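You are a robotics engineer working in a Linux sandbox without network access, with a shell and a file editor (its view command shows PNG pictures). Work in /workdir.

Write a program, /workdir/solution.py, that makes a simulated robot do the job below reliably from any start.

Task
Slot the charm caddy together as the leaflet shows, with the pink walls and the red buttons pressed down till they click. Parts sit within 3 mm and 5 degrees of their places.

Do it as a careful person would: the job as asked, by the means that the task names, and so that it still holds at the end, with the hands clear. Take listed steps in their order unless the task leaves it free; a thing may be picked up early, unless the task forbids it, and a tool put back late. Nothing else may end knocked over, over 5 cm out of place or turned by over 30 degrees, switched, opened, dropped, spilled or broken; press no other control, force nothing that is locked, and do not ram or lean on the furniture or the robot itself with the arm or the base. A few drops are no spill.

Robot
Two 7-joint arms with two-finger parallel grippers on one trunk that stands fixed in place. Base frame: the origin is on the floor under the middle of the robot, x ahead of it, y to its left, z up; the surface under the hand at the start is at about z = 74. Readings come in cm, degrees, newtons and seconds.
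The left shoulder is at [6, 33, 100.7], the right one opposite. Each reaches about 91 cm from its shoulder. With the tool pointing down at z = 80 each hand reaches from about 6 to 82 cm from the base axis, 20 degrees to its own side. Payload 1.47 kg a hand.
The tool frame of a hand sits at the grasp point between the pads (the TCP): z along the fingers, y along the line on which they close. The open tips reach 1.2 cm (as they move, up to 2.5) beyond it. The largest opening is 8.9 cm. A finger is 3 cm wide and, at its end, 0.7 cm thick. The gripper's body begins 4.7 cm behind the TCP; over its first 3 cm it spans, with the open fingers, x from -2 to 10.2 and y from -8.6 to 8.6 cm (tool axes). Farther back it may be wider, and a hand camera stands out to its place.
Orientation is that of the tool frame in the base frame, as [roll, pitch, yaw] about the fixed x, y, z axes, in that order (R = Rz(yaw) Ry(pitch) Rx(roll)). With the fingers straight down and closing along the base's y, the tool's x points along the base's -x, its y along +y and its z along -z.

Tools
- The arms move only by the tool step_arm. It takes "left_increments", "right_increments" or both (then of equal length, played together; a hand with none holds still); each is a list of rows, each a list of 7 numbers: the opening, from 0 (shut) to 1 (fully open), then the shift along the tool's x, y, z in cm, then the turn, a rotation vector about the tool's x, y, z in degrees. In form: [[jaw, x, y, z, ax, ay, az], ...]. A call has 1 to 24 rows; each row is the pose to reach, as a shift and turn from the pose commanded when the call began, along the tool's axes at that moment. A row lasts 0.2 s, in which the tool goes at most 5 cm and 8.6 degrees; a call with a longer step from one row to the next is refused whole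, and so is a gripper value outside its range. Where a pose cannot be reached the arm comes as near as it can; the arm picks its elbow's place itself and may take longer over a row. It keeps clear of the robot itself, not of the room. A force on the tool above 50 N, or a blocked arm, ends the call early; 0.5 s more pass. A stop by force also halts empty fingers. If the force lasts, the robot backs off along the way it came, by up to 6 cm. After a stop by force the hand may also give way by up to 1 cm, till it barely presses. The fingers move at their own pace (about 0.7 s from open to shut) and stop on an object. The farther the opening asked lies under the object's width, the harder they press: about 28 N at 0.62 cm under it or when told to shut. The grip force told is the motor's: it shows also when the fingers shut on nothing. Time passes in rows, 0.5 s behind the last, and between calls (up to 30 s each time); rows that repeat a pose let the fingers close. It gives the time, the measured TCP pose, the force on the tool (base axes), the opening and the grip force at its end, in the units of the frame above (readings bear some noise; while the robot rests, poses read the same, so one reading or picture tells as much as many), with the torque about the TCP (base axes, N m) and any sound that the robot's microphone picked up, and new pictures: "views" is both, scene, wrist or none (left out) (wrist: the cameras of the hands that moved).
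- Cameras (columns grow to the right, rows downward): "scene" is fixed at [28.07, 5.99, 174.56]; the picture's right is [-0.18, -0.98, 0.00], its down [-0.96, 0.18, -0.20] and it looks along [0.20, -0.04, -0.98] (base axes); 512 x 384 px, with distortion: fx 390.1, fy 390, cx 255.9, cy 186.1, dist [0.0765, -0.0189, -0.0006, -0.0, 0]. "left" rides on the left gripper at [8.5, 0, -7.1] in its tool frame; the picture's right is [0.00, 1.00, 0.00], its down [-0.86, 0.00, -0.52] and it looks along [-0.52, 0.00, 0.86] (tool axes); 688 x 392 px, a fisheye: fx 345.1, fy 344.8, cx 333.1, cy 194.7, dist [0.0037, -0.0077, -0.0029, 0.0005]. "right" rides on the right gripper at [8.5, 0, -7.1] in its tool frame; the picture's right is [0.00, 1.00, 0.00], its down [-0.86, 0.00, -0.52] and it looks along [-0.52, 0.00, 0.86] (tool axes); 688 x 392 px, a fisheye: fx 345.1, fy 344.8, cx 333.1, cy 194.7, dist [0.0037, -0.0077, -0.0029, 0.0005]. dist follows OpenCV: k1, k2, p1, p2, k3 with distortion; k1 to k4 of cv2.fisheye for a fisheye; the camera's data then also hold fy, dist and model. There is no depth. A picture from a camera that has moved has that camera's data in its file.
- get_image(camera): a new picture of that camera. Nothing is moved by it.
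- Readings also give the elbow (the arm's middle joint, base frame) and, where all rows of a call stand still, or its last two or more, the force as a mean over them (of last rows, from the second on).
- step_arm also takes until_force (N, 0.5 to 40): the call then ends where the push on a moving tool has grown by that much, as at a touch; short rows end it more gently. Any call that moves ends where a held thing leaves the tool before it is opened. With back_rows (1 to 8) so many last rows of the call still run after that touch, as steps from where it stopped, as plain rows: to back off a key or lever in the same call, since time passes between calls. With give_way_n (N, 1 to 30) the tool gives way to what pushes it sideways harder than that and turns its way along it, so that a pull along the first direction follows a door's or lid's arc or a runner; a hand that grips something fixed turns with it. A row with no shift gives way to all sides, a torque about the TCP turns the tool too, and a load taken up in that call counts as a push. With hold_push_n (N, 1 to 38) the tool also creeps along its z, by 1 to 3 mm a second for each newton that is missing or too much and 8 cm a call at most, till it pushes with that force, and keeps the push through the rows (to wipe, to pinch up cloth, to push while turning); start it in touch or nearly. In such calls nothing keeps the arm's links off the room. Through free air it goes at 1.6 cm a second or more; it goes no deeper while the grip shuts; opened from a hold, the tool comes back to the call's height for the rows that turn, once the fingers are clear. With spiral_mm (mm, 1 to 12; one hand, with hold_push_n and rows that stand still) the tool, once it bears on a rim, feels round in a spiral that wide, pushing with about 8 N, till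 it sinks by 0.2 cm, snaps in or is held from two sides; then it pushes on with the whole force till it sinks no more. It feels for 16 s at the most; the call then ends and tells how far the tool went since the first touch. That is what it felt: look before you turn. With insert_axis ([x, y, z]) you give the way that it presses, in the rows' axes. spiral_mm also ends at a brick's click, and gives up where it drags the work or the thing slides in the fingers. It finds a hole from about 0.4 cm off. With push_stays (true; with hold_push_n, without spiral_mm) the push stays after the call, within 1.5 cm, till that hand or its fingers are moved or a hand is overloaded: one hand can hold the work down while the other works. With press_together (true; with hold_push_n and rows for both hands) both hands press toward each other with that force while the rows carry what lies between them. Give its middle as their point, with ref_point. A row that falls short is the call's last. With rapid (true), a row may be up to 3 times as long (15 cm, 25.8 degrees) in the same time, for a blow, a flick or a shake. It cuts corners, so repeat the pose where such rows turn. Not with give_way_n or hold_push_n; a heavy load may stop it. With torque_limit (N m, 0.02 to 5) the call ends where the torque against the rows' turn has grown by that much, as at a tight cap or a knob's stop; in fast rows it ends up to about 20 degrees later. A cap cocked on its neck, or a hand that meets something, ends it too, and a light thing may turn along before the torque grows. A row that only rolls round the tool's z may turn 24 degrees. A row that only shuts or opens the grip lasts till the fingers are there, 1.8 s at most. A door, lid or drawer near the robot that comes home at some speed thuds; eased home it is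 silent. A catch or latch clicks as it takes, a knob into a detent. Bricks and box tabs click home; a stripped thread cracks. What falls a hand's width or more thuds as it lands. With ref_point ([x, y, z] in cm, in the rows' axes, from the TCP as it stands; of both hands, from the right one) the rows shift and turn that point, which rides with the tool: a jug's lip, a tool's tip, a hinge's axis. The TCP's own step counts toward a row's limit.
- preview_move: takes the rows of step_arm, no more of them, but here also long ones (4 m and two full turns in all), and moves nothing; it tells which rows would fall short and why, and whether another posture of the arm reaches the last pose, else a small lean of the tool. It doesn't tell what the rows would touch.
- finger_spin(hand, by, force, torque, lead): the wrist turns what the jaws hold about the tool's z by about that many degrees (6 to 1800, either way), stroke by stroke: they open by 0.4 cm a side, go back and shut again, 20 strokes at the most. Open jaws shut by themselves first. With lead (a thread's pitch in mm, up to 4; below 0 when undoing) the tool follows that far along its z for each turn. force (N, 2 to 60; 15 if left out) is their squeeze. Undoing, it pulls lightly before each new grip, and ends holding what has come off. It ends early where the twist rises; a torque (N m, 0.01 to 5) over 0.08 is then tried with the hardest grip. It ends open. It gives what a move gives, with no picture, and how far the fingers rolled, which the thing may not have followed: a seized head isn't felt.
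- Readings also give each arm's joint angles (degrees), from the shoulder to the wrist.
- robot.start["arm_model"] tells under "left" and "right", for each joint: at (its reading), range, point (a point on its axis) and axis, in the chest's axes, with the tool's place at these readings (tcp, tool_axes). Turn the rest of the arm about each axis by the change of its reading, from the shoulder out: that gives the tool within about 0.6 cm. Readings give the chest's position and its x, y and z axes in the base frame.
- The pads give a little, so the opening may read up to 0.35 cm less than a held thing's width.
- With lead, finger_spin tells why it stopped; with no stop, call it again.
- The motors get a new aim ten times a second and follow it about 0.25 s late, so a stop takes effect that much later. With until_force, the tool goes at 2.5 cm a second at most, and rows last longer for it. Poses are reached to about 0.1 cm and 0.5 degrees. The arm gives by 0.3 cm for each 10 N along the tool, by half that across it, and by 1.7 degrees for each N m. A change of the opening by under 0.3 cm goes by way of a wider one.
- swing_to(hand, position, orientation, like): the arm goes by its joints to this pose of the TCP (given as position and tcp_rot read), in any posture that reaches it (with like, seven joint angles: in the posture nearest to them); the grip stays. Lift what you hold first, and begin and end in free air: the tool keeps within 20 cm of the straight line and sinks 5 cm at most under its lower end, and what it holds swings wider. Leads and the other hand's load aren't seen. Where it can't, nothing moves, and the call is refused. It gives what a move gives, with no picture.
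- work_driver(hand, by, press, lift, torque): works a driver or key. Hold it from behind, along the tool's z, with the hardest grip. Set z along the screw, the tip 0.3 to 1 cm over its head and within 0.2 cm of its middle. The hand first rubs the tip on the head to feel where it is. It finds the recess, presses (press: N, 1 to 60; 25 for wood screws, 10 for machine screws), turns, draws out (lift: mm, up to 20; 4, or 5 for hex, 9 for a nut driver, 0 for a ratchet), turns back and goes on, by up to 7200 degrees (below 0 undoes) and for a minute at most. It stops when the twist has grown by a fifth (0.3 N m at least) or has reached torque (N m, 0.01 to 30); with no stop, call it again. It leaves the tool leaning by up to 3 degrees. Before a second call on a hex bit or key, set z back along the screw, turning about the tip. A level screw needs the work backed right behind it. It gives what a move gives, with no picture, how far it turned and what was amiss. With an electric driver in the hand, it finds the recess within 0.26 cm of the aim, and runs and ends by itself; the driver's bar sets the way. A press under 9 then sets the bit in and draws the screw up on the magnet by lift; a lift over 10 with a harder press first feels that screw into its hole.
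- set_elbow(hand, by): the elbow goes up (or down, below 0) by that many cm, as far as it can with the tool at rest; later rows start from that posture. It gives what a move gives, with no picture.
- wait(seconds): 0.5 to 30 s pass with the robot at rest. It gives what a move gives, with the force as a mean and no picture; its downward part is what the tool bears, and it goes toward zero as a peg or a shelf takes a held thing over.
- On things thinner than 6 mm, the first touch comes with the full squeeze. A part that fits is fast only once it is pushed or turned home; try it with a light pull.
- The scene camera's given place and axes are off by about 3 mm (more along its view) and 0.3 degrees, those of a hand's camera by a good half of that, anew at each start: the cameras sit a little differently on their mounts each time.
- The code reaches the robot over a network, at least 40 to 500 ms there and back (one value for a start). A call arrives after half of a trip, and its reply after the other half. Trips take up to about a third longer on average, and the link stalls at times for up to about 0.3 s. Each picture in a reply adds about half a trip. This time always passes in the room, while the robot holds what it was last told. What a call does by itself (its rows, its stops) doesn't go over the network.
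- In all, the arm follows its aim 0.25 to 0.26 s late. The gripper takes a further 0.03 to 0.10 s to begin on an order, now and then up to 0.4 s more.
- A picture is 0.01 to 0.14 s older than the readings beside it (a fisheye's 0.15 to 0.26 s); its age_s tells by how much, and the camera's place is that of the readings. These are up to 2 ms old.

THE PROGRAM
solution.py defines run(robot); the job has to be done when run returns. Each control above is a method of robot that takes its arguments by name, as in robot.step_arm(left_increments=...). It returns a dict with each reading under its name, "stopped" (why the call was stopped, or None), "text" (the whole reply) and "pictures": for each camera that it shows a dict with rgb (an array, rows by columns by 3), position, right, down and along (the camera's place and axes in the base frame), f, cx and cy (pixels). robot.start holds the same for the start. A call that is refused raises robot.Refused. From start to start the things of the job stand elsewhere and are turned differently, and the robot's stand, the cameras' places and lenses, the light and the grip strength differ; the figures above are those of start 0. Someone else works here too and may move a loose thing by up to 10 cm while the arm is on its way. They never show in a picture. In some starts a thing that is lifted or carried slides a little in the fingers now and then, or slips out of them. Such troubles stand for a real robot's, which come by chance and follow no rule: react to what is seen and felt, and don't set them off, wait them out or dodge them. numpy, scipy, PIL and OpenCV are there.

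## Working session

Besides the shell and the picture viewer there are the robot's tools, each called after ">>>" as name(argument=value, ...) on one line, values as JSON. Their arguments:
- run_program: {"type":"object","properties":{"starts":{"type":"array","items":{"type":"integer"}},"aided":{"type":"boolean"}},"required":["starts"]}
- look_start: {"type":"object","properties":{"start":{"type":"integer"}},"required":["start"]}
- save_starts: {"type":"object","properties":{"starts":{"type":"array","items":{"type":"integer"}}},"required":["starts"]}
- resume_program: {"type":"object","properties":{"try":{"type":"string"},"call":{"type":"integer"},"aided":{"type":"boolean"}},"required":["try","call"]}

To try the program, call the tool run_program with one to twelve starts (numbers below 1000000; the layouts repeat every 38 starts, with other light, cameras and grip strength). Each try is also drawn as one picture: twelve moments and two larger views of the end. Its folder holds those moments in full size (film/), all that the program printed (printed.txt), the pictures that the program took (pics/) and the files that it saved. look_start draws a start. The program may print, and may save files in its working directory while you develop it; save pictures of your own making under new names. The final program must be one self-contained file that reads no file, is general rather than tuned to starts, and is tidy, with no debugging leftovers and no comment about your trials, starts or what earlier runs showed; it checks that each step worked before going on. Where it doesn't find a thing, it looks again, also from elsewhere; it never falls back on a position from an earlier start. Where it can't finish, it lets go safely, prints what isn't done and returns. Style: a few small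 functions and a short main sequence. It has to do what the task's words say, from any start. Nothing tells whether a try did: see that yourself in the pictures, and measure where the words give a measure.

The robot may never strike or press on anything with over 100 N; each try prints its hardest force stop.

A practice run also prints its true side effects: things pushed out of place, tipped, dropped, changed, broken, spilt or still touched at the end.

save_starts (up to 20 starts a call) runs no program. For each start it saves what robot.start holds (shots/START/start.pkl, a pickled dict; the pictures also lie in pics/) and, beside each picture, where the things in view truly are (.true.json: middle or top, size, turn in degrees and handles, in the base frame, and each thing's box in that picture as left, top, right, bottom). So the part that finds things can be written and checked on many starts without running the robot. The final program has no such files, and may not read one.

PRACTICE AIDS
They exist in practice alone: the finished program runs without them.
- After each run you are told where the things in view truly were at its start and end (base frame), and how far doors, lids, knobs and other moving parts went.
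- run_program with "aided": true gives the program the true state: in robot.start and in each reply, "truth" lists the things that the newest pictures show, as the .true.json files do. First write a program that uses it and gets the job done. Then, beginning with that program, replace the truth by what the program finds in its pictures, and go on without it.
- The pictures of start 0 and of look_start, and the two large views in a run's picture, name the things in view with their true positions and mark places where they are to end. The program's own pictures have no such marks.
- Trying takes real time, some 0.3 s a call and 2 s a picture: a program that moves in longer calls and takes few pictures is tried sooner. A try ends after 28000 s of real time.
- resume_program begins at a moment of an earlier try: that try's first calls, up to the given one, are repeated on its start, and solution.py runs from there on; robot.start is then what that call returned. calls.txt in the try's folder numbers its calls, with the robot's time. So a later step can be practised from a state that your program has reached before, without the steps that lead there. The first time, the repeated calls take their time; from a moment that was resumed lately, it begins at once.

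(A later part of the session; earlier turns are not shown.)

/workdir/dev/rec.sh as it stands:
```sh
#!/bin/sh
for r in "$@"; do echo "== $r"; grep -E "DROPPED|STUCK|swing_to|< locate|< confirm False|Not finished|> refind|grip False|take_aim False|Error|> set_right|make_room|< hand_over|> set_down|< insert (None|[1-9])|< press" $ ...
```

>>> run_program(starts=[138,139,140,141,142,143,144,145,146,147,148,149], aided=true)

```text
start 138: the program ran to its end; ended at 719 s after 321 calls; force stops 0; side effects: none; picture: runs/029_start138/film.png
truly, at the start (base frame, cm): caddy floor middle [51.0, 8.2, 74.5], turned -92.0 degrees; divider middle [60.3, -16.0, 77.7], turned -69.0 degrees; end wall middle [62.1, -20.7, 81.3], turned -69.0 degrees; end wall middle [58.5, -11.3, 81.3], turned -69.0 degrees; handle bar middle [51.1, 26.0, 74.5], turned 140.0 degrees; long wall middle [64.0, 22.1, 78.1], turned -93.0 degrees; long wall middle [69.0, 21.8, 78.1], turned -93.0 degrees; locking button middle [64.6, -3.6, 74.7], turned 46.0 degrees; locking button middle [64.4, 3.5, 74.7], turned 124.0 degrees; address label middle [57.3, 45.5, 81.5], turned -90.0 degrees; slotted block middle [66.5, 22.0, 75.5], turned -93.0 degrees; slotted block middle [60.3, -16.0, 75.5], turned 21.0 degrees; label feeder middle [61.1, 45.5, 77.7], turned -90.0 degrees
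truly, at the end (base frame, cm): caddy floor middle [51.0, 8.3, 74.5], turned -92.0 degrees; divider middle [51.1, 8.3, 77.5], turned 88.0 degrees; end wall middle [50.7, 1.1, 81.1], turned -92.0 degrees; end wall middle [51.4, 15.5, 81.1], turned -92.0 degrees; handle bar middle [51.1, 8.3, 86.0], turned 87.0 degrees; long wall middle [55.0, 8.1, 77.1], turned 88.0 degrees; long wall middle [47.1, 8.4, 77.1], turned -92.0 degrees; locking button middle [50.7, 1.1, 87.2], turned 71.0 degrees; locking button middle [51.4, 15.5, 87.2], turned 152.0 degrees; address label middle [57.3, 45.5, 81.5], turned -90.0 degrees; flower head middle [53.2, -53.9, 74.6], turned 3.0 degrees; label feeder middle [61.1, 45.5, 77.7], turned -90.0 degrees; flower head middle [53.2, -62.6, 74.6], turned -59.0 degrees; blue tape gun middle [54.9, 60.4, 76.9], turned 10.0 degrees; flower head middle [62.2, -45.5, 74.6], turned -28.0 degrees; flower head middle [62.1, -54.2, 74.6], turned -90.0 degrees
truly, parts that move: brown carton right wall turns from 90 (shut) to 0 (open) degrees: 2 at the start, 2 to 2 on the way, 2 at the end
cpu 71 s, pictures 82

start 139: the program ran to its end; ended at 4384 s after 2166 calls; force stops 0; side effects: none; picture: runs/029_start139/film.png
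truly, at the start (base frame, cm): caddy floor middle [65.1, 14.0, 74.5], turned 2.0 degrees; divider middle [66.4, -6.4, 77.7], turned -106.0 degrees; end wall middle [65.0, -11.2, 81.3], turned -106.0 degrees; end wall middle [67.8, -1.6, 81.3], turned -106.0 degrees; handle bar middle [48.1, 37.0, 74.5], turned -34.0 degrees; long wall middle [65.2, 37.7, 78.1], turned -108.0 degrees; long wall middle [69.9, 36.1, 78.1], turned -108.0 degrees; locking button middle [48.1, 21.2, 74.7], turned -102.0 degrees; locking button middle [55.1, -12.2, 74.7], turned 112.0 degrees; slotted block middle [66.4, -6.4, 75.5], turned -16.0 degrees; slotted block middle [67.6, 36.9, 75.5], turned -108.0 degrees
truly, at the end (base frame, cm): caddy floor middle [54.0, 5.9, 74.5], turned 64.0 degrees; divider middle [54.0, 5.9, 77.5], turned -116.0 degrees; end wall middle [50.8, -0.6, 81.1], turned -116.0 degrees; end wall middle [57.2, 12.4, 81.1], turned -116.0 degrees; handle bar middle [54.0, 5.9, 86.0], turned -116.0 degrees; long wall middle [57.6, 4.1, 77.1], turned -116.0 degrees; long wall middle [50.4, 7.6, 77.1], turned -116.0 degrees; locking button middle [57.2, 12.4, 87.2], turned -98.0 degrees; locking button middle [50.8, -0.6, 87.2], turned 118.0 degrees; flower head middle [58.2, -44.0, 74.6], turned 3.0 degrees; address label middle [62.3, 55.5, 81.5], turned -90.0 degrees; flower head middle [58.1, -52.7, 74.6], turned -59.0 degrees; label feeder middle [66.1, 55.5, 77.7], turned -90.0 degrees
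cpu 267 s, pictures 362

start 140: the program ran to its end; ended at 683 s after 286 calls; force stops 0; side effects: none; picture: runs/029_start140/film.png
truly, at the start (base frame, cm): caddy floor middle [65.2, 13.8, 74.5], turned -94.0 degrees; divider middle [69.8, -7.0, 77.7], turned -99.0 degrees; end wall middle [69.0, -12.0, 81.3], turned -99.0 degrees; end wall middle [70.6, -2.1, 81.3], turned -99.0 degrees; handle bar middle [50.1, 18.6, 74.5], turned -91.0 degrees; long wall middle [67.1, 38.8, 78.1], turned -88.0 degrees; long wall middle [72.1, 39.0, 78.1], turned -88.0 degrees; locking button middle [43.3, 0.8, 74.7], turned -176.0 degrees; locking button middle [53.6, 6.1, 74.7], turned 176.0 degrees; slotted block middle [69.8, -7.0, 75.5], turned -9.0 degrees; address label middle [62.3, 55.5, 81.5], turned -90.0 degrees; slotted block middle [69.6, 38.9, 75.5], turned -88.0 degrees; label feeder middle [66.1, 55.5, 77.7], turned -90.0 degrees; flower head middle [67.2, -35.5, 74.6], turned -28.0 degrees
truly, at the end (base frame, cm): caddy floor middle [64.9, 12.0, 74.5], turned -82.0 degrees; divider middle [64.9, 12.0, 77.5], turned -82.0 degrees; end wall middle [63.8, 19.1, 81.1], turned -82.0 degrees; end wall middle [65.9, 4.9, 81.1], turned -82.0 degrees; handle bar middle [64.9, 12.0, 86.0], turned -81.0 degrees; long wall middle [68.8, 12.6, 77.1], turned -82.0 degrees; long wall middle [60.9, 11.4, 77.1], turned -82.0 degrees; locking button middle [63.8, 19.1, 87.2], turned -138.0 degrees; locking button middle [65.9, 4.9, 87.2], turned -176.0 degrees; flower head middle [58.2, -43.9, 74.6], turned 3.0 degrees; address label middle [62.3, 55.5, 81.5], turned -90.0 degrees; flower head middle [58.2, -52.6, 74.6], turned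 -59.0 degrees; label feeder middle [66.1, 55.5, 77.7], turned -90.0 degrees
cpu 37 s, pictures 76

start 141: the program ran to its end; ended at 603 s after 296 calls; force stops 0; side effects: none; picture: runs/029_start141/film.png
truly, at the start (base frame, cm): caddy floor middle [74.4, -6.3, 74.5], turned 79.0 degrees; divider middle [54.2, -19.2, 77.7], turned -97.0 degrees; end wall middle [53.6, -24.2, 81.3], turned -97.0 degrees; end wall middle [54.8, -14.3, 81.3], turned -97.0 degrees; handle bar middle [50.9, 33.3, 74.5], turned 141.0 degrees; long wall middle [66.7, 24.3, 78.1], turned -85.0 degrees; long wall middle [71.7, 24.7, 78.1], turned -85.0 degrees; locking button middle [46.8, 3.1, 74.7], turned -151.0 degrees; locking button middle [46.2, -1.7, 74.7], turned -23.0 degrees; slotted block middle [54.2, -19.2, 75.5], turned -7.0 degrees; slotted block middle [69.2, 24.5, 75.5], turned -85.0 degrees; address label middle [62.3, 45.5, 81.5], turned -90.0 degrees; label feeder middle [66.1, 45.5, 77.7], turned -90.0 degrees
truly, at the end (base frame, cm): caddy floor middle [57.5, 2.8, 74.5], turned 86.0 degrees; divider middle [57.5, 2.8, 77.5], turned -94.0 degrees; end wall middle [57.0, -4.4, 81.1], turned -94.0 degrees; end wall middle [58.0, 10.0, 81.1], turned -94.0 degrees; handle bar middle [57.5, 2.8, 86.0], turned 86.0 degrees; long wall middle [61.5, 2.5, 77.1], turned -94.0 degrees; long wall middle [53.5, 3.1, 77.1], turned -94.0 degrees; locking button middle [58.0, 10.0, 87.2], turned -125.0 degrees; locking button middle [57.0, -4.4, 87.2], turned -26.0 degrees; address label middle [62.3, 45.5, 81.5], turned -90.0 degrees; flower head middle [58.2, -53.9, 74.6], turned 3.0 degrees; slotted block middle [54.2, -19.2, 75.5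], turned -7.0 degrees; label feeder middle [66.1, 45.5, 77.7], turned -90.0 degrees; flower head middle [58.2, -62.6, 74.6], turned -59.0 degrees; blue tape gun middle [59.9, 60.4, 76.9], turned 10.0 degrees
cpu 36 s, pictures 73

start 142: the program ran to its end; ended at 637 s after 296 calls; force stops 0; side effects: none; picture: runs/029_start142/film.png
truly, at the start (base frame, cm): caddy floor middle [64.7, 16.6, 74.5], turned 118.0 degrees; divider middle [65.1, -8.8, 77.7], turned -52.0 degrees; end wall middle [68.2, -12.7, 81.3], turned -52.0 degrees; end wall middle [62.1, -4.8, 81.3], turned -52.0 degrees; handle bar middle [47.9, 31.3, 74.5], turned 62.0 degrees; long wall middle [58.3, 38.6, 78.1], turned -84.0 degrees; long wall middle [63.3, 39.1, 78.1], turned -84.0 degrees; locking button middle [49.6, -7.8, 74.7], turned 59.0 degrees; locking button middle [44.8, 15.3, 74.7], turned 67.0 degrees; address label middle [57.3, 55.5, 81.5], turned -90.0 degrees; slotted block middle [60.8, 38.9, 75.5], turned -84.0 degrees; label feeder middle [61.1, 55.5, 77.7], turned -90.0 degrees; slotted block middle [65.1, -8.8, 75.5], turned 38.0 degrees; blue tape gun middle [54.9, 70.4, 76.9], turned 10.0 degrees; leaflet middle [86.8, 5.0, 87.3], turned -87.0 degrees; flower head middle [62.2, -35.5, 74.6], turned -28.0 degrees
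truly, at the end (base frame, cm): caddy floor middle [55.8, 11.8, 74.5], turned 103.0 degrees; divider middle [55.8, 11.8, 77.5], turned -77.0 degrees; end wall middle [54.2, 18.8, 81.1], turned -77.0 degrees; end wall middle [57.4, 4.8, 81.1], turned -77.0 degrees; handle bar middle [55.8, 11.8, 86.0], turned 103.0 degrees; long wall middle [59.7, 12.7, 77.1], turned -77.0 degrees; long wall middle [51.9, 10.9, 77.1], turned -77.0 degrees; locking button middle [54.2, 18.9, 87.2], turned 103.0 degrees; locking button middle [57.4, 4.8, 87.2], turned 50.0 degrees; flower head middle [53.2, -43.9, 74.6], turned 3.0 degrees; address label middle [57.3, 55.5, 81.5], turned -90.0 degrees; flower head middle [53.2, -52.6, 74.6], turned -59.0 degrees; slotted block middle [60.8, 38.9, 75.5], turned -84.0 degrees; label feeder middle [61.1, 55.5, 77.7], turned -90.0 degrees; flower head middle [62.1, -44.2, 74.6], turned -90.0 degrees; flower head middle [62.2, -35.5, 74.6], turned -28.0 degrees
cpu 46 s, pictures 78

start 143: the program ran to its end; ended at 577 s after 271 calls; force stops 0; side effects: none; picture: runs/029_start143/film.png
truly, at the start (base frame, cm): caddy floor middle [58.3, -5.5, 74.5], turned 20.0 degrees; divider middle [61.8, -24.7, 77.7], turned -104.0 degrees; end wall middle [60.5, -29.5, 81.3], turned -104.0 degrees; end wall middle [63.0, -19.8, 81.3], turned -104.0 degrees; handle bar middle [47.5, 17.1, 74.5], turned -102.0 degrees; long wall middle [61.9, 19.0, 78.1], turned -86.0 degrees; long wall middle [66.9, 19.3, 78.1], turned -86.0 degrees; locking button middle [56.3, 12.3, 74.7], turned 22.0 degrees; locking button middle [38.3, -13.3, 74.7], turned 100.0 degrees; address label middle [57.3, 40.5, 81.5], turned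 -90.0 degrees; slotted block middle [64.4, 19.2, 75.5], turned -86.0 degrees; label feeder middle [61.1, 40.5, 77.7], turned -90.0 degrees; slotted block middle [61.8, -24.7, 75.5], turned -14.0 degrees; blue tape gun middle [54.9, 55.4, 76.9], turned 10.0 degrees
truly, at the end (base frame, cm): caddy floor middle [58.6, -5.4, 74.5], turned 21.0 degrees; divider middle [58.6, -5.4, 77.5], turned -159.0 degrees; end wall middle [51.9, -8.0, 81.1], turned -159.0 degrees; end wall middle [65.4, -2.9, 81.1], turned -159.0 degrees; handle bar middle [58.6, -5.4, 86.0], turned -159.0 degrees; long wall middle [60.0, -9.1, 77.1], turned -159.0 degrees; long wall middle [57.2, -1.7, 77.1], turned -159.0 degrees; locking button middle [65.4, -2.9, 87.2], turned 42.0 degrees; locking button middle [51.9, -8.0, 87.2], turned 121.0 degrees; address label middle [57.3, 40.5, 81.5], turned -90.0 degrees; label feeder middle [61.1, 40.5, 77.7], turned -90.0 degrees; blue tape gun middle [54.9, 55.4, 76.9], turned 10.0 degrees; flower head middle [53.2, -58.9, 74.6], turned 3.0 degrees; flower head middle [62.2, -50.5, 74.6], turned -28.0 degrees; flower head middle [53.2, -67.6, 74.6], turned -59.0 degrees; slotted block middle [61.8, -24.7, 75.5], turned -14.0 degrees
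truly, parts that move: brown carton right bottom flap turns from 90 (shut) to 0 (open) degrees: -0 at the start, -0 to -0 on the way, -0 at the end
cpu 61 s, pictures 75

start 144: the program ran to its end; ended at 519 s after 252 calls; force stops 0; side effects: none; picture: runs/029_start144/film.png
truly, at the start (base frame, cm): caddy floor middle [68.3, 1.1, 74.5], turned 178.0 degrees; divider middle [55.8, -16.5, 77.7], turned -94.0 degrees; end wall middle [55.5, -21.5, 81.3], turned -94.0 degrees; end wall middle [56.1, -11.5, 81.3], turned -94.0 degrees; handle bar middle [41.9, -1.1, 74.5], turned 93.0 degrees; long wall middle [50.7, 19.1, 78.1], turned -64.0 degrees; long wall middle [55.3, 21.2, 78.1], turned -64.0 degrees; locking button middle [48.3, 5.4, 74.7], turned 61.0 degrees; locking button middle [54.5, -0.8, 74.7], turned 115.0 degrees; slotted block middle [53.0, 20.1, 75.5], turned -64.0 degrees; slotted block middle [55.8, -16.5, 75.5], turned -4.0 degrees; address label middle [62.3, 40.5, 81.5], turned -90.0 degrees; label feeder middle [66.1, 40.5, 77.7], turned -90.0 degrees
truly, at the end (base frame, cm): caddy floor middle [64.9, 4.7, 74.5], turned 124.0 degrees; divider middle [64.9, 4.7, 77.5], turned -56.0 degrees; end wall middle [60.9, 10.7, 81.1], turned -56.0 degrees; end wall middle [68.9, -1.2, 81.1], turned -56.0 degrees; handle bar middle [64.9, 4.7, 86.0], turned 124.0 degrees; long wall middle [61.6, 2.5, 77.1], turned -56.0 degrees; long wall middle [68.2, 6.9, 77.1], turned -56.0 degrees; locking button middle [60.9, 10.7, 87.2], turned 65.0 degrees; locking button middle [68.9, -1.2, 87.2], turned 119.0 degrees; address label middle [62.3, 40.5, 81.5], turned -90.0 degrees; slotted block middle [53.1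, 20.2, 75.5], turned -65.0 degrees; flower head middle [58.2, -58.9, 74.6], turned 3.0 degrees; blue tape gun middle [59.9, 55.4, 76.9], turned 10.0 degrees; label feeder middle [66.1, 40.5, 77.7], turned -90.0 degrees; slotted block middle [55.8, -16.7, 75.5], turned -3.0 degrees
cpu 36 s, pictures 67

start 145: the program ran to its end; ended at 699 s after 308 calls; force stops 0; side effects: none; picture: runs/029_start145/film.png
truly, at the start (base frame, cm): caddy floor middle [65.8, -3.5, 74.5], turned -13.0 degrees; divider middle [72.9, -22.5, 77.7], turned -128.0 degrees; end wall middle [69.9, -26.4, 81.3], turned -128.0 degrees; end wall middle [76.0, -18.5, 81.3], turned -128.0 degrees; handle bar middle [62.6, 23.9, 74.5], turned 70.0 degrees; long wall middle [73.2, 17.4, 78.1], turned -108.0 degrees; long wall middle [77.9, 15.9, 78.1], turned -108.0 degrees; locking button middle [62.5, 9.0, 74.7], turned 48.0 degrees; locking button middle [52.8, -15.1, 74.7], turned 119.0 degrees; address label middle [72.3, 35.5, 81.5], turned -90.0 degrees; slotted block middle [75.6, 16.7, 75.5], turned -108.0 degrees
truly, at the end (base frame, cm): caddy floor middle [58.6, -3.3, 74.5], turned -13.0 degrees; divider middle [58.6, -3.4, 77.5], turned -13.0 degrees; end wall middle [51.6, -1.7, 81.1], turned -13.0 degrees; end wall middle [65.6, -5.0, 81.1], turned -13.0 degrees; handle bar middle [58.6, -3.4, 86.0], turned -13.0 degrees; long wall middle [59.5, 0.6, 77.1], turned 167.0 degrees; long wall middle [57.7, -7.2, 77.1], turned 167.0 degrees; locking button middle [65.6, -5.0, 87.2], turned 35.0 degrees; locking button middle [51.6, -1.7, 87.2], turned 147.0 degrees
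truly, parts that move: brown carton right wall turns from 90 (shut) to 0 (open) degrees: 2 at the start, 2 to 2 on the way, 2 at the end; brown carton right bottom flap turns from 90 (shut) to 0 (open) degrees: -0 at the start, -0 to -0 on the way, -0 at the end; brown carton right top flap turns from 90 (shut) to 0 (open) degrees: -0 at the start, -0 to -0 on the way, -0 at the end
cpu 60 s, pictures 79

start 146: the program ran to its end; ended at 490 s after 241 calls; force stops 0; side effects: none; picture: runs/029_start146/film.png
truly, at the start (base frame, cm): caddy floor middle [52.4, 0.9, 74.5], turned -98.0 degrees; divider middle [52.8, -18.9, 77.7], turned -91.0 degrees; end wall middle [52.7, -23.9, 81.3], turned -91.0 degrees; end wall middle [52.9, -13.9, 81.3], turned -91.0 degrees; handle bar middle [42.0, 25.4, 74.5], turned 133.0 degrees; long wall middle [54.7, 24.3, 78.1], turned -76.0 degrees; long wall middle [59.5, 25.5, 78.1], turned -76.0 degrees; locking button middle [64.6, -26.5, 74.7], turned -104.0 degrees; locking button middle [76.4, -21.1, 74.7], turned 75.0 degrees; slotted block middle [52.8, -18.9, 75.5], turned -1.0 degrees; slotted block middle [57.1, 24.9, 75.5], turned -76.0 degrees
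truly, at the end (base frame, cm): caddy floor middle [52.7, 1.1, 74.5], turned -97.0 degrees; divider middle [52.7, 1.1, 77.5], turned -97.0 degrees; end wall middle [51.8, -6.0, 81.1], turned -97.0 degrees; end wall middle [53.6, 8.3, 81.1], turned -97.0 degrees; handle bar middle [52.7, 1.2, 86.0], turned 83.0 degrees; long wall middle [56.7, 0.6, 77.1], turned -97.0 degrees; long wall middle [48.7, 1.6, 77.1], turned -97.0 degrees; locking button middle [53.6, 8.4, 87.2], turned -81.0 degrees; locking button middle [51.8, -6.0, 87.2], turned 98.0 degrees; address label middle [57.3, 45.5, 81.5], turned -90.0 degrees; flower head middle [53.2, -53.9, 74.6], turned 3.0 degrees; label feeder middle [61.1, 45.5, 77.7], turned -90.0 degrees; flower head middle [53.2, -62.6, 74.6], turned -59.0 degrees; blue tape gun middle [54.9, 60.4, 76.9], turned 10.0 degrees; slotted block middle [57.1, 24.9, 75.5], turned -76.0 degrees; flower head middle [62.2, -45.5, 74.6], turned -28.0 degrees
cpu 35 s, pictures 64

start 147: the program ran to its end; ended at 551 s after 267 calls; force stops 0; side effects: none; picture: runs/029_start147/film.png
truly, at the start (base frame, cm): caddy floor middle [67.1, 1.1, 74.5], turned -75.0 degrees; divider middle [60.2, -24.9, 77.7], turned -87.0 degrees; end wall middle [60.5, -29.9, 81.3], turned -87.0 degrees; end wall middle [60.0, -19.9, 81.3], turned -87.0 degrees; handle bar middle [46.2, 5.9, 74.5], turned 165.0 degrees; long wall middle [48.4, 23.0, 78.1], turned -107.0 degrees; long wall middle [53.1, 21.5, 78.1], turned -107.0 degrees; locking button middle [45.7, -5.2, 74.7], turned 175.0 degrees; locking button middle [47.8, -24.6, 74.7], turned 73.0 degrees; slotted block middle [50.8, 22.3, 75.5], turned -107.0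 degrees; slotted block middle [60.2, -24.9, 75.5], turned 3.0 degrees; address label middle [57.3, 40.5, 81.5], turned -90.0 degrees; label feeder middle [61.1, 40.5, 77.7], turned -90.0 degrees; flower head middle [62.2, -50.5, 74.6], turned -28.0 degrees; flower head middle [53.2, -58.9, 74.6], turned 3.0 degrees; flower head middle [62.1, -59.2, 74.6], turned -90.0 degrees
truly, at the end (base frame, cm): caddy floor middle [62.7, 4.3, 74.5], turned -74.0 degrees; divider middle [62.7, 4.3, 77.5], turned -74.0 degrees; end wall middle [60.8, 11.2, 81.1], turned -74.0 degrees; end wall middle [64.7, -2.6, 81.1], turned -74.0 degrees; handle bar middle [62.7, 4.3, 86.0], turned 106.0 degrees; long wall middle [58.9, 3.2, 77.1], turned -74.0 degrees; long wall middle [66.6, 5.4, 77.1], turned -74.0 degrees; locking button middle [64.7, -2.6, 87.2], turned 161.0 degrees; locking button middle [60.8, 11.2, 87.2], turned 90.0 degrees; address label middle [57.3, 40.5, 81.5], turned -90.0 degrees; label feeder middle [61.1, 40.5, 77.7], turned -90.0 degrees; slotted block middle [50.8, 22.3, 75.5], turned -107.0 degrees; blue tape gun middle [54.9, 55.4, 76.9], turned 10.0 degrees; flower head middle [53.2, -58.9, 74.6], turned 3.0 degrees; flower head middle [62.2, -50.5, 74.6], turned -28.0 degrees; slotted block middle [60.2, -24.9, 75.5], turned 3.0 degrees
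truly, parts that move: brown carton right bottom flap turns from 90 (shut) to 0 (open) degrees: -0 at the start, -0 to -0 on the way, -0 at the end
cpu 41 s, pictures 71

start 148: the program ran to its end; ended at 579 s after 257 calls; force stops 0; side effects: none; picture: runs/029_start148/film.png
truly, at the start (base frame, cm): caddy floor middle [60.1, 13.4, 74.5], turned 161.0 degrees; divider middle [57.1, -6.0, 77.7], turned -79.0 degrees; end wall middle [58.0, -10.9, 81.3], turned -79.0 degrees; end wall middle [56.1, -1.1, 81.3], turned -79.0 degrees; handle bar middle [51.1, 41.7, 74.5], turned 91.0 degrees; long wall middle [59.8, 34.6, 78.1], turned -58.0 degrees; long wall middle [64.1, 37.2, 78.1], turned -58.0 degrees; locking button middle [43.3, 7.9, 74.7], turned 78.0 degrees; locking button middle [47.0, -4.5, 74.7], turned 85.0 degrees; slotted block middle [57.1, -6.0, 75.5], turned 11.0 degrees; slotted block middle [61.9, 35.9, 75.5], turned -58.0 degrees
truly, at the end (base frame, cm): caddy floor middle [54.0, 15.2, 74.5], turned 161.0 degrees; divider middle [53.9, 15.2, 77.5], turned -19.0 degrees; end wall middle [47.2, 17.6, 81.1], turned -19.0 degrees; end wall middle [60.8, 12.9, 81.1], turned -19.0 degrees; handle bar middle [54.0, 15.3, 86.0], turned -19.0 degrees; long wall middle [55.3, 19.0, 77.1], turned -19.0 degrees; long wall middle [52.7, 11.4, 77.1], turned -19.0 degrees; locking button middle [60.8, 12.9, 87.2], turned 73.0 degrees; locking button middle [47.2, 17.6, 87.2], turned 66.0 degrees; flower head middle [58.2, -44.0, 74.6], turned 3.0 degrees; address label middle [62.3, 55.5, 81.5], turned -90.0 degrees; flower head middle [58.1, -52.7, 74.6], turned -59.0 degrees; slotted block middle [61.9, 35.9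, 75.5], turned -58.0 degrees; label feeder middle [66.1, 55.5, 77.7], turned -90.0 degrees
cpu 37 s, pictures 67

start 149: the program ran to its end; ended at 583 s after 274 calls; force stops 0; side effects: none; picture: runs/029_start149/film.png
truly, at the start (base frame, cm): caddy floor middle [61.5, 7.0, 74.5], turned -38.0 degrees; divider middle [61.3, -15.7, 77.7], turned -91.0 degrees; end wall middle [61.2, -20.7, 81.3], turned -91.0 degrees; end wall middle [61.4, -10.7, 81.3], turned -91.0 degrees; handle bar middle [43.3, 28.8, 74.5], turned 62.0 degrees; long wall middle [57.7, 34.0, 78.1], turned -126.0 degrees; long wall middle [61.8, 31.0, 78.1], turned -126.0 degrees; locking button middle [38.7, -7.1, 74.7], turned -99.0 degrees; locking button middle [44.9, 10.8, 74.7], turned -60.0 degrees; flower head middle [53.1, -57.7, 74.6], turned -59.0 degrees; flower head middle [53.2, -49.0, 74.6], turned 3.0 degrees; flower head middle [62.2, -57.3, 74.6], turned 34.0 degrees; flower head middle [62.0, -49.2, 74.6], turned -90.0 degrees; slotted block middle [59.8, 32.5, 75.5], turned -126.0 degrees; address label middle [57.3, 50.5, 81.5], turned -90.0 degrees; flower head middle [62.2, -40.6, 74.6], turned -28.0 degrees
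truly, at the end (base frame, cm): caddy floor middle [61.9, 7.2, 74.5], turned -39.0 degrees; divider middle [61.8, 7.2, 77.5], turned -39.0 degrees; end wall middle [56.3, 11.8, 81.1], turned -39.0 degrees; end wall middle [67.4, 2.7, 81.1], turned -39.0 degrees; handle bar middle [61.8, 7.2, 86.0], turned -39.0 degrees; long wall middle [59.3, 4.1, 77.1], turned 141.0 degrees; long wall middle [64.4, 10.3, 77.1], turned 141.0 degrees; locking button middle [56.3, 11.8, 87.2], turned -77.0 degrees; locking button middle [67.4, 2.7, 87.2], turned -39.0 degrees; address label middle [57.3, 50.5, 81.5], turned -90.0 degrees; flower head middle [53.2, -49.0, 74.6], turned 3.0 degrees; flower head middle [53.1, -57.7, 74.6], turned -59.0 degrees; label feeder middle [61.1, 50.5, 77.7], turned -90.0 degrees; slotted block middle [59.7, 32.6, 75.5], turned -126.0 degrees; flower head middle [62.2, -40.6, 74.6], turned -28.0 degrees; flower head middle [62.0, -49.2, 74.6], turned -90.0 degrees
cpu 42 s, pictures 74
```

```bash
cd /workdir && dev/rec.sh runs/029_* | cut -c1-100 | awk '/==/{n=0} n++<14'; echo; grep -E "^ *[0-9.]+ +(> install|< insert|choose|free_place)" runs/029_start139/log.txt | cut -c1-170 | head -40
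```

```text
== runs/029_start138
 85.0 DROPPED [55.12 8.02 85.42] None None
 117.3 < locate [52.6 8.86 75.37] up [-0.76 -0.64 -0.08] E[long wall [ 0.09 0.07 -0.06] 6.6 tilt90]
 149.1 > set_right left
 178.9 < hand_over True
 178.9 > set_down right 
 237.1 < locate [49.94 -4.02 76.95] up [ 0. -0. 1.] E[long wall [-0.06 -0.02 0.05] 0.2 tilt0]
== runs/029_start139
 442.7 < insert None
 442.7 > set_down left 
 503.1 < locate [66.27 15.93 76.95] up [0. 0. 1.] E[long wall [-0.01 0.08 0.05] -0.2 tilt0]
 808.0 < insert None
 808.0 > set_down left 
 823.3 DROPPED [62.14 17.76 89.84] 
 856.1 < locate [62.26 17.88 76.96] up [0. 0. 1.] E[long wall [0.02 0.04 0.06] 0.1 tilt0]
1152.3 < insert None
1152.3 > set_down left 
1171.2 DROPPED [62.24 17.98 83.22] 
1206.0 < locate [62.3 17.78 76.95] up [0. 0. 1.] E[long wall [ 0.01 -0.02 0.05] -0.1 tilt0]
1508.0 < insert None
1508.0 > set_down left 
== runs/029_start140
 470.3 grip False
 480.4 > refind left 
 480.4 < take_aim FalseERR[handle bar [ 0.06 -0.08 0. ] -0.9 tilt0]
== runs/029_start141
 309.0 < take_aim FalseERR[end wall [-0.79 0.05 -0.05] 0.2 tilt0]
== runs/029_start142
 69.5 > refind left 
 370.8 > refind right 
 370.8 < take_aim FalseERR[end wall [-0.07 -0.07 -0.05] -0.1 tilt0]
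== runs/029_start143
 231.7 < locate [57.16 -1.86 77.01] up [-0.01 0.03 1. ] E[long wall [-0.09 0.2 -0.09] 0.1 tilt0]
== runs/029_start144
== runs/029_start145
 471.5 DROPPED [62.58 23.83 79.67] None None
 509.1 < locate [62.59 23.88 74.51] up [-0. 0. 1.] E[handle bar [-0.08 -0.13 0.01] 0.1 tilt0]
== runs/029_start146
== runs/029_start147
== runs/029_start148
== runs/029_start149
 230.3 < insert 5.7957911906214576e-05
 361.0 < take_aim FalseERR[handle bar [4.13 3.24 0. ] -8.1 tilt0]
 370.3 > refind left 
 370.3 < take_aim FalseERR[handle bar [-0.06 -0.03 -0. ] 0.4 tilt0]

  18.8   choose floor left cost 0.1 lean 0 open 7.0 at [64.99 13.92 76.87] y92.5 in part [ 0.   -0.    2.87] goal [54.    6.   76.87] y152.5
  53.2   choose floor left cost 0.0 lean 0 open 7.0 at [54.08  6.69 76.87] y-172.6 in part [0.   0.   2.87] goal [54.    6.   76.87] y-157.6
  72.4   choose floor left cost 0.0 lean 0 open 7.0 at [53.9   6.59 76.87] y-128.1 in part [0.   0.   2.87] goal [54.    6.   76.87] y-113.1
 132.9 > install  long wall
 132.9   choose long wall left cost 0.1 lean 0 open 2.6 at [65.08 37.62 80.6 ] y72.0 in part [0.  0.  5.4] goal [57.48  3.78 79.5 ] y62.7
 442.7   < insert None
 442.7     free_place [66. 16. 74.] y150.0 tool [66.11 15.9  79.48] y150.0 room 4.8
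 503.1   choose long wall left cost 0.3 lean -0 open 2.6 at [66.27 15.93 79.4 ] y149.8 in part [0.  0.  5.4] goal [57.56  3.78 79.5 ] y62.7
 808.0   < insert None
 808.0     free_place [62. 18. 74.] y150.0 tool [62.22 17.85 79.45] y150.0 room 5.0
 856.1   choose long wall left cost 0.2 lean -0 open 2.6 at [62.27 17.88 79.41] y150.1 in part [0.  0.  5.4] goal [57.55  3.78 79.5 ] y62.6
1152.3   < insert None
1152.3     free_place [62. 18. 74.] y150.0 tool [62.16 17.89 79.4 ] y150.0 room 4.7
1206.0   choose long wall left cost 0.3 lean -0 open 2.6 at [62.3  17.79 79.4 ] y149.9 in part [0.  0.  5.4] goal [57.56  3.79 79.5 ] y62.7
1508.0   < insert None
1508.0     free_place [62. 18. 74.] y-30.0 tool [62.13 17.88 79.51] y150.0 room 4.7
1565.5   choose long wall left cost 0.3 lean -0 open 2.6 at [62.3  17.66 79.4 ] y149.9 in part [0.  0.  5.4] goal [57.56  3.76 79.5 ] y62.6
1620.8   choose long wall left cost 0.2 lean -0 open 2.6 at [62.2  17.68 79.4 ] y149.8 in part [0.  0.  5.4] goal [57.55  3.77 79.5 ] y62.6
1918.7   < insert None
1918.7     free_place [62. 18. 74.] y150.0 tool [62.18 17.9  79.51] y150.0 room 4.7
1976.6   choose long wall left cost 0.2 lean -0 open 2.6 at [62.35 17.86 79.4 ] y150.1 in part [0.  0.  5.4] goal [57.55  3.77 79.5 ] y62.5
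2279.7   < insert None
2279.7     free_place [62. 18. 74.] y150.0 tool [62.23 17.87 79.83] y150.0 room 4.7
2336.1   choose long wall left cost 0.2 lean -0 open 2.6 at [62.18 17.82 79.4 ] y149.9 in part [0.  0.  5.4] goal [57.56  3.76 79.5 ] y62.5
2393.9   choose long wall left cost 0.3 lean -0 open 2.6 at [61.97 18.21 79.4 ] y151.4 in part [0.  0.  5.4] goal [57.56  3.77 79.5 ] y62.5
2692.4   < insert None
2692.4     free_place [62. 18. 74.] y150.0 tool [62.14 17.94 80.03] y150.0 room 4.7
2748.7   choose long wall left cost 0.3 lean -0 open 2.6 at [62.2  17.73 79.4 ] y150.1 in part [0.  0.  5.4] goal [57.56  3.74 79.5 ] y62.5
3045.8   < insert None
3045.8     free_place [62. 18. 74.] y-30.0 tool [62.24 17.87 79.47] y150.0 room 4.7
3101.7   choose long wall left cost 0.3 lean -0 open 2.6 at [62.35 17.82 79.4 ] y150.0 in part [0.  0.  5.4] goal [57.58  3.76 79.5 ] y62.5
3394.7   < insert None
3394.7     free_place [62. 18. 74.] y150.0 tool [62.25 17.85 80.54] y150.0 room 4.7
3451.8   choose long wall left cost 0.3 lean -0 open 2.6 at [62.37 17.9  79.4 ] y149.8 in part [0.  0.  5.4] goal [57.6   3.76 79.5 ] y62.5
3700.9   < insert None
3700.9     free_place [62. 18. 74.] y150.0 tool [62.22 17.83 80.06] y150.0 room 5.1
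3756.6   choose long wall left cost 0.3 lean 0 open 2.6 at [62.47 17.57 79.4 ] y149.9 in part [0.  0.  5.4] goal [57.6   3.75 79.5 ] y62.4
3813.6   choose long wall left cost 0.2 lean 0 open 2.6 at [58.   18.   79.44] y123.0 in part [0.  0.  5.4] goal [57.56  3.76 79.5 ] y62.2
3866.2   choose long wall left cost 0.2 lean -0 open 2.6 at [57.97 17.91 79.44] y-56.7 in part [0.  0.  5.4] goal [57.56  3.75 79.5 ] y-117.8
3919.3   < insert 0.0
```

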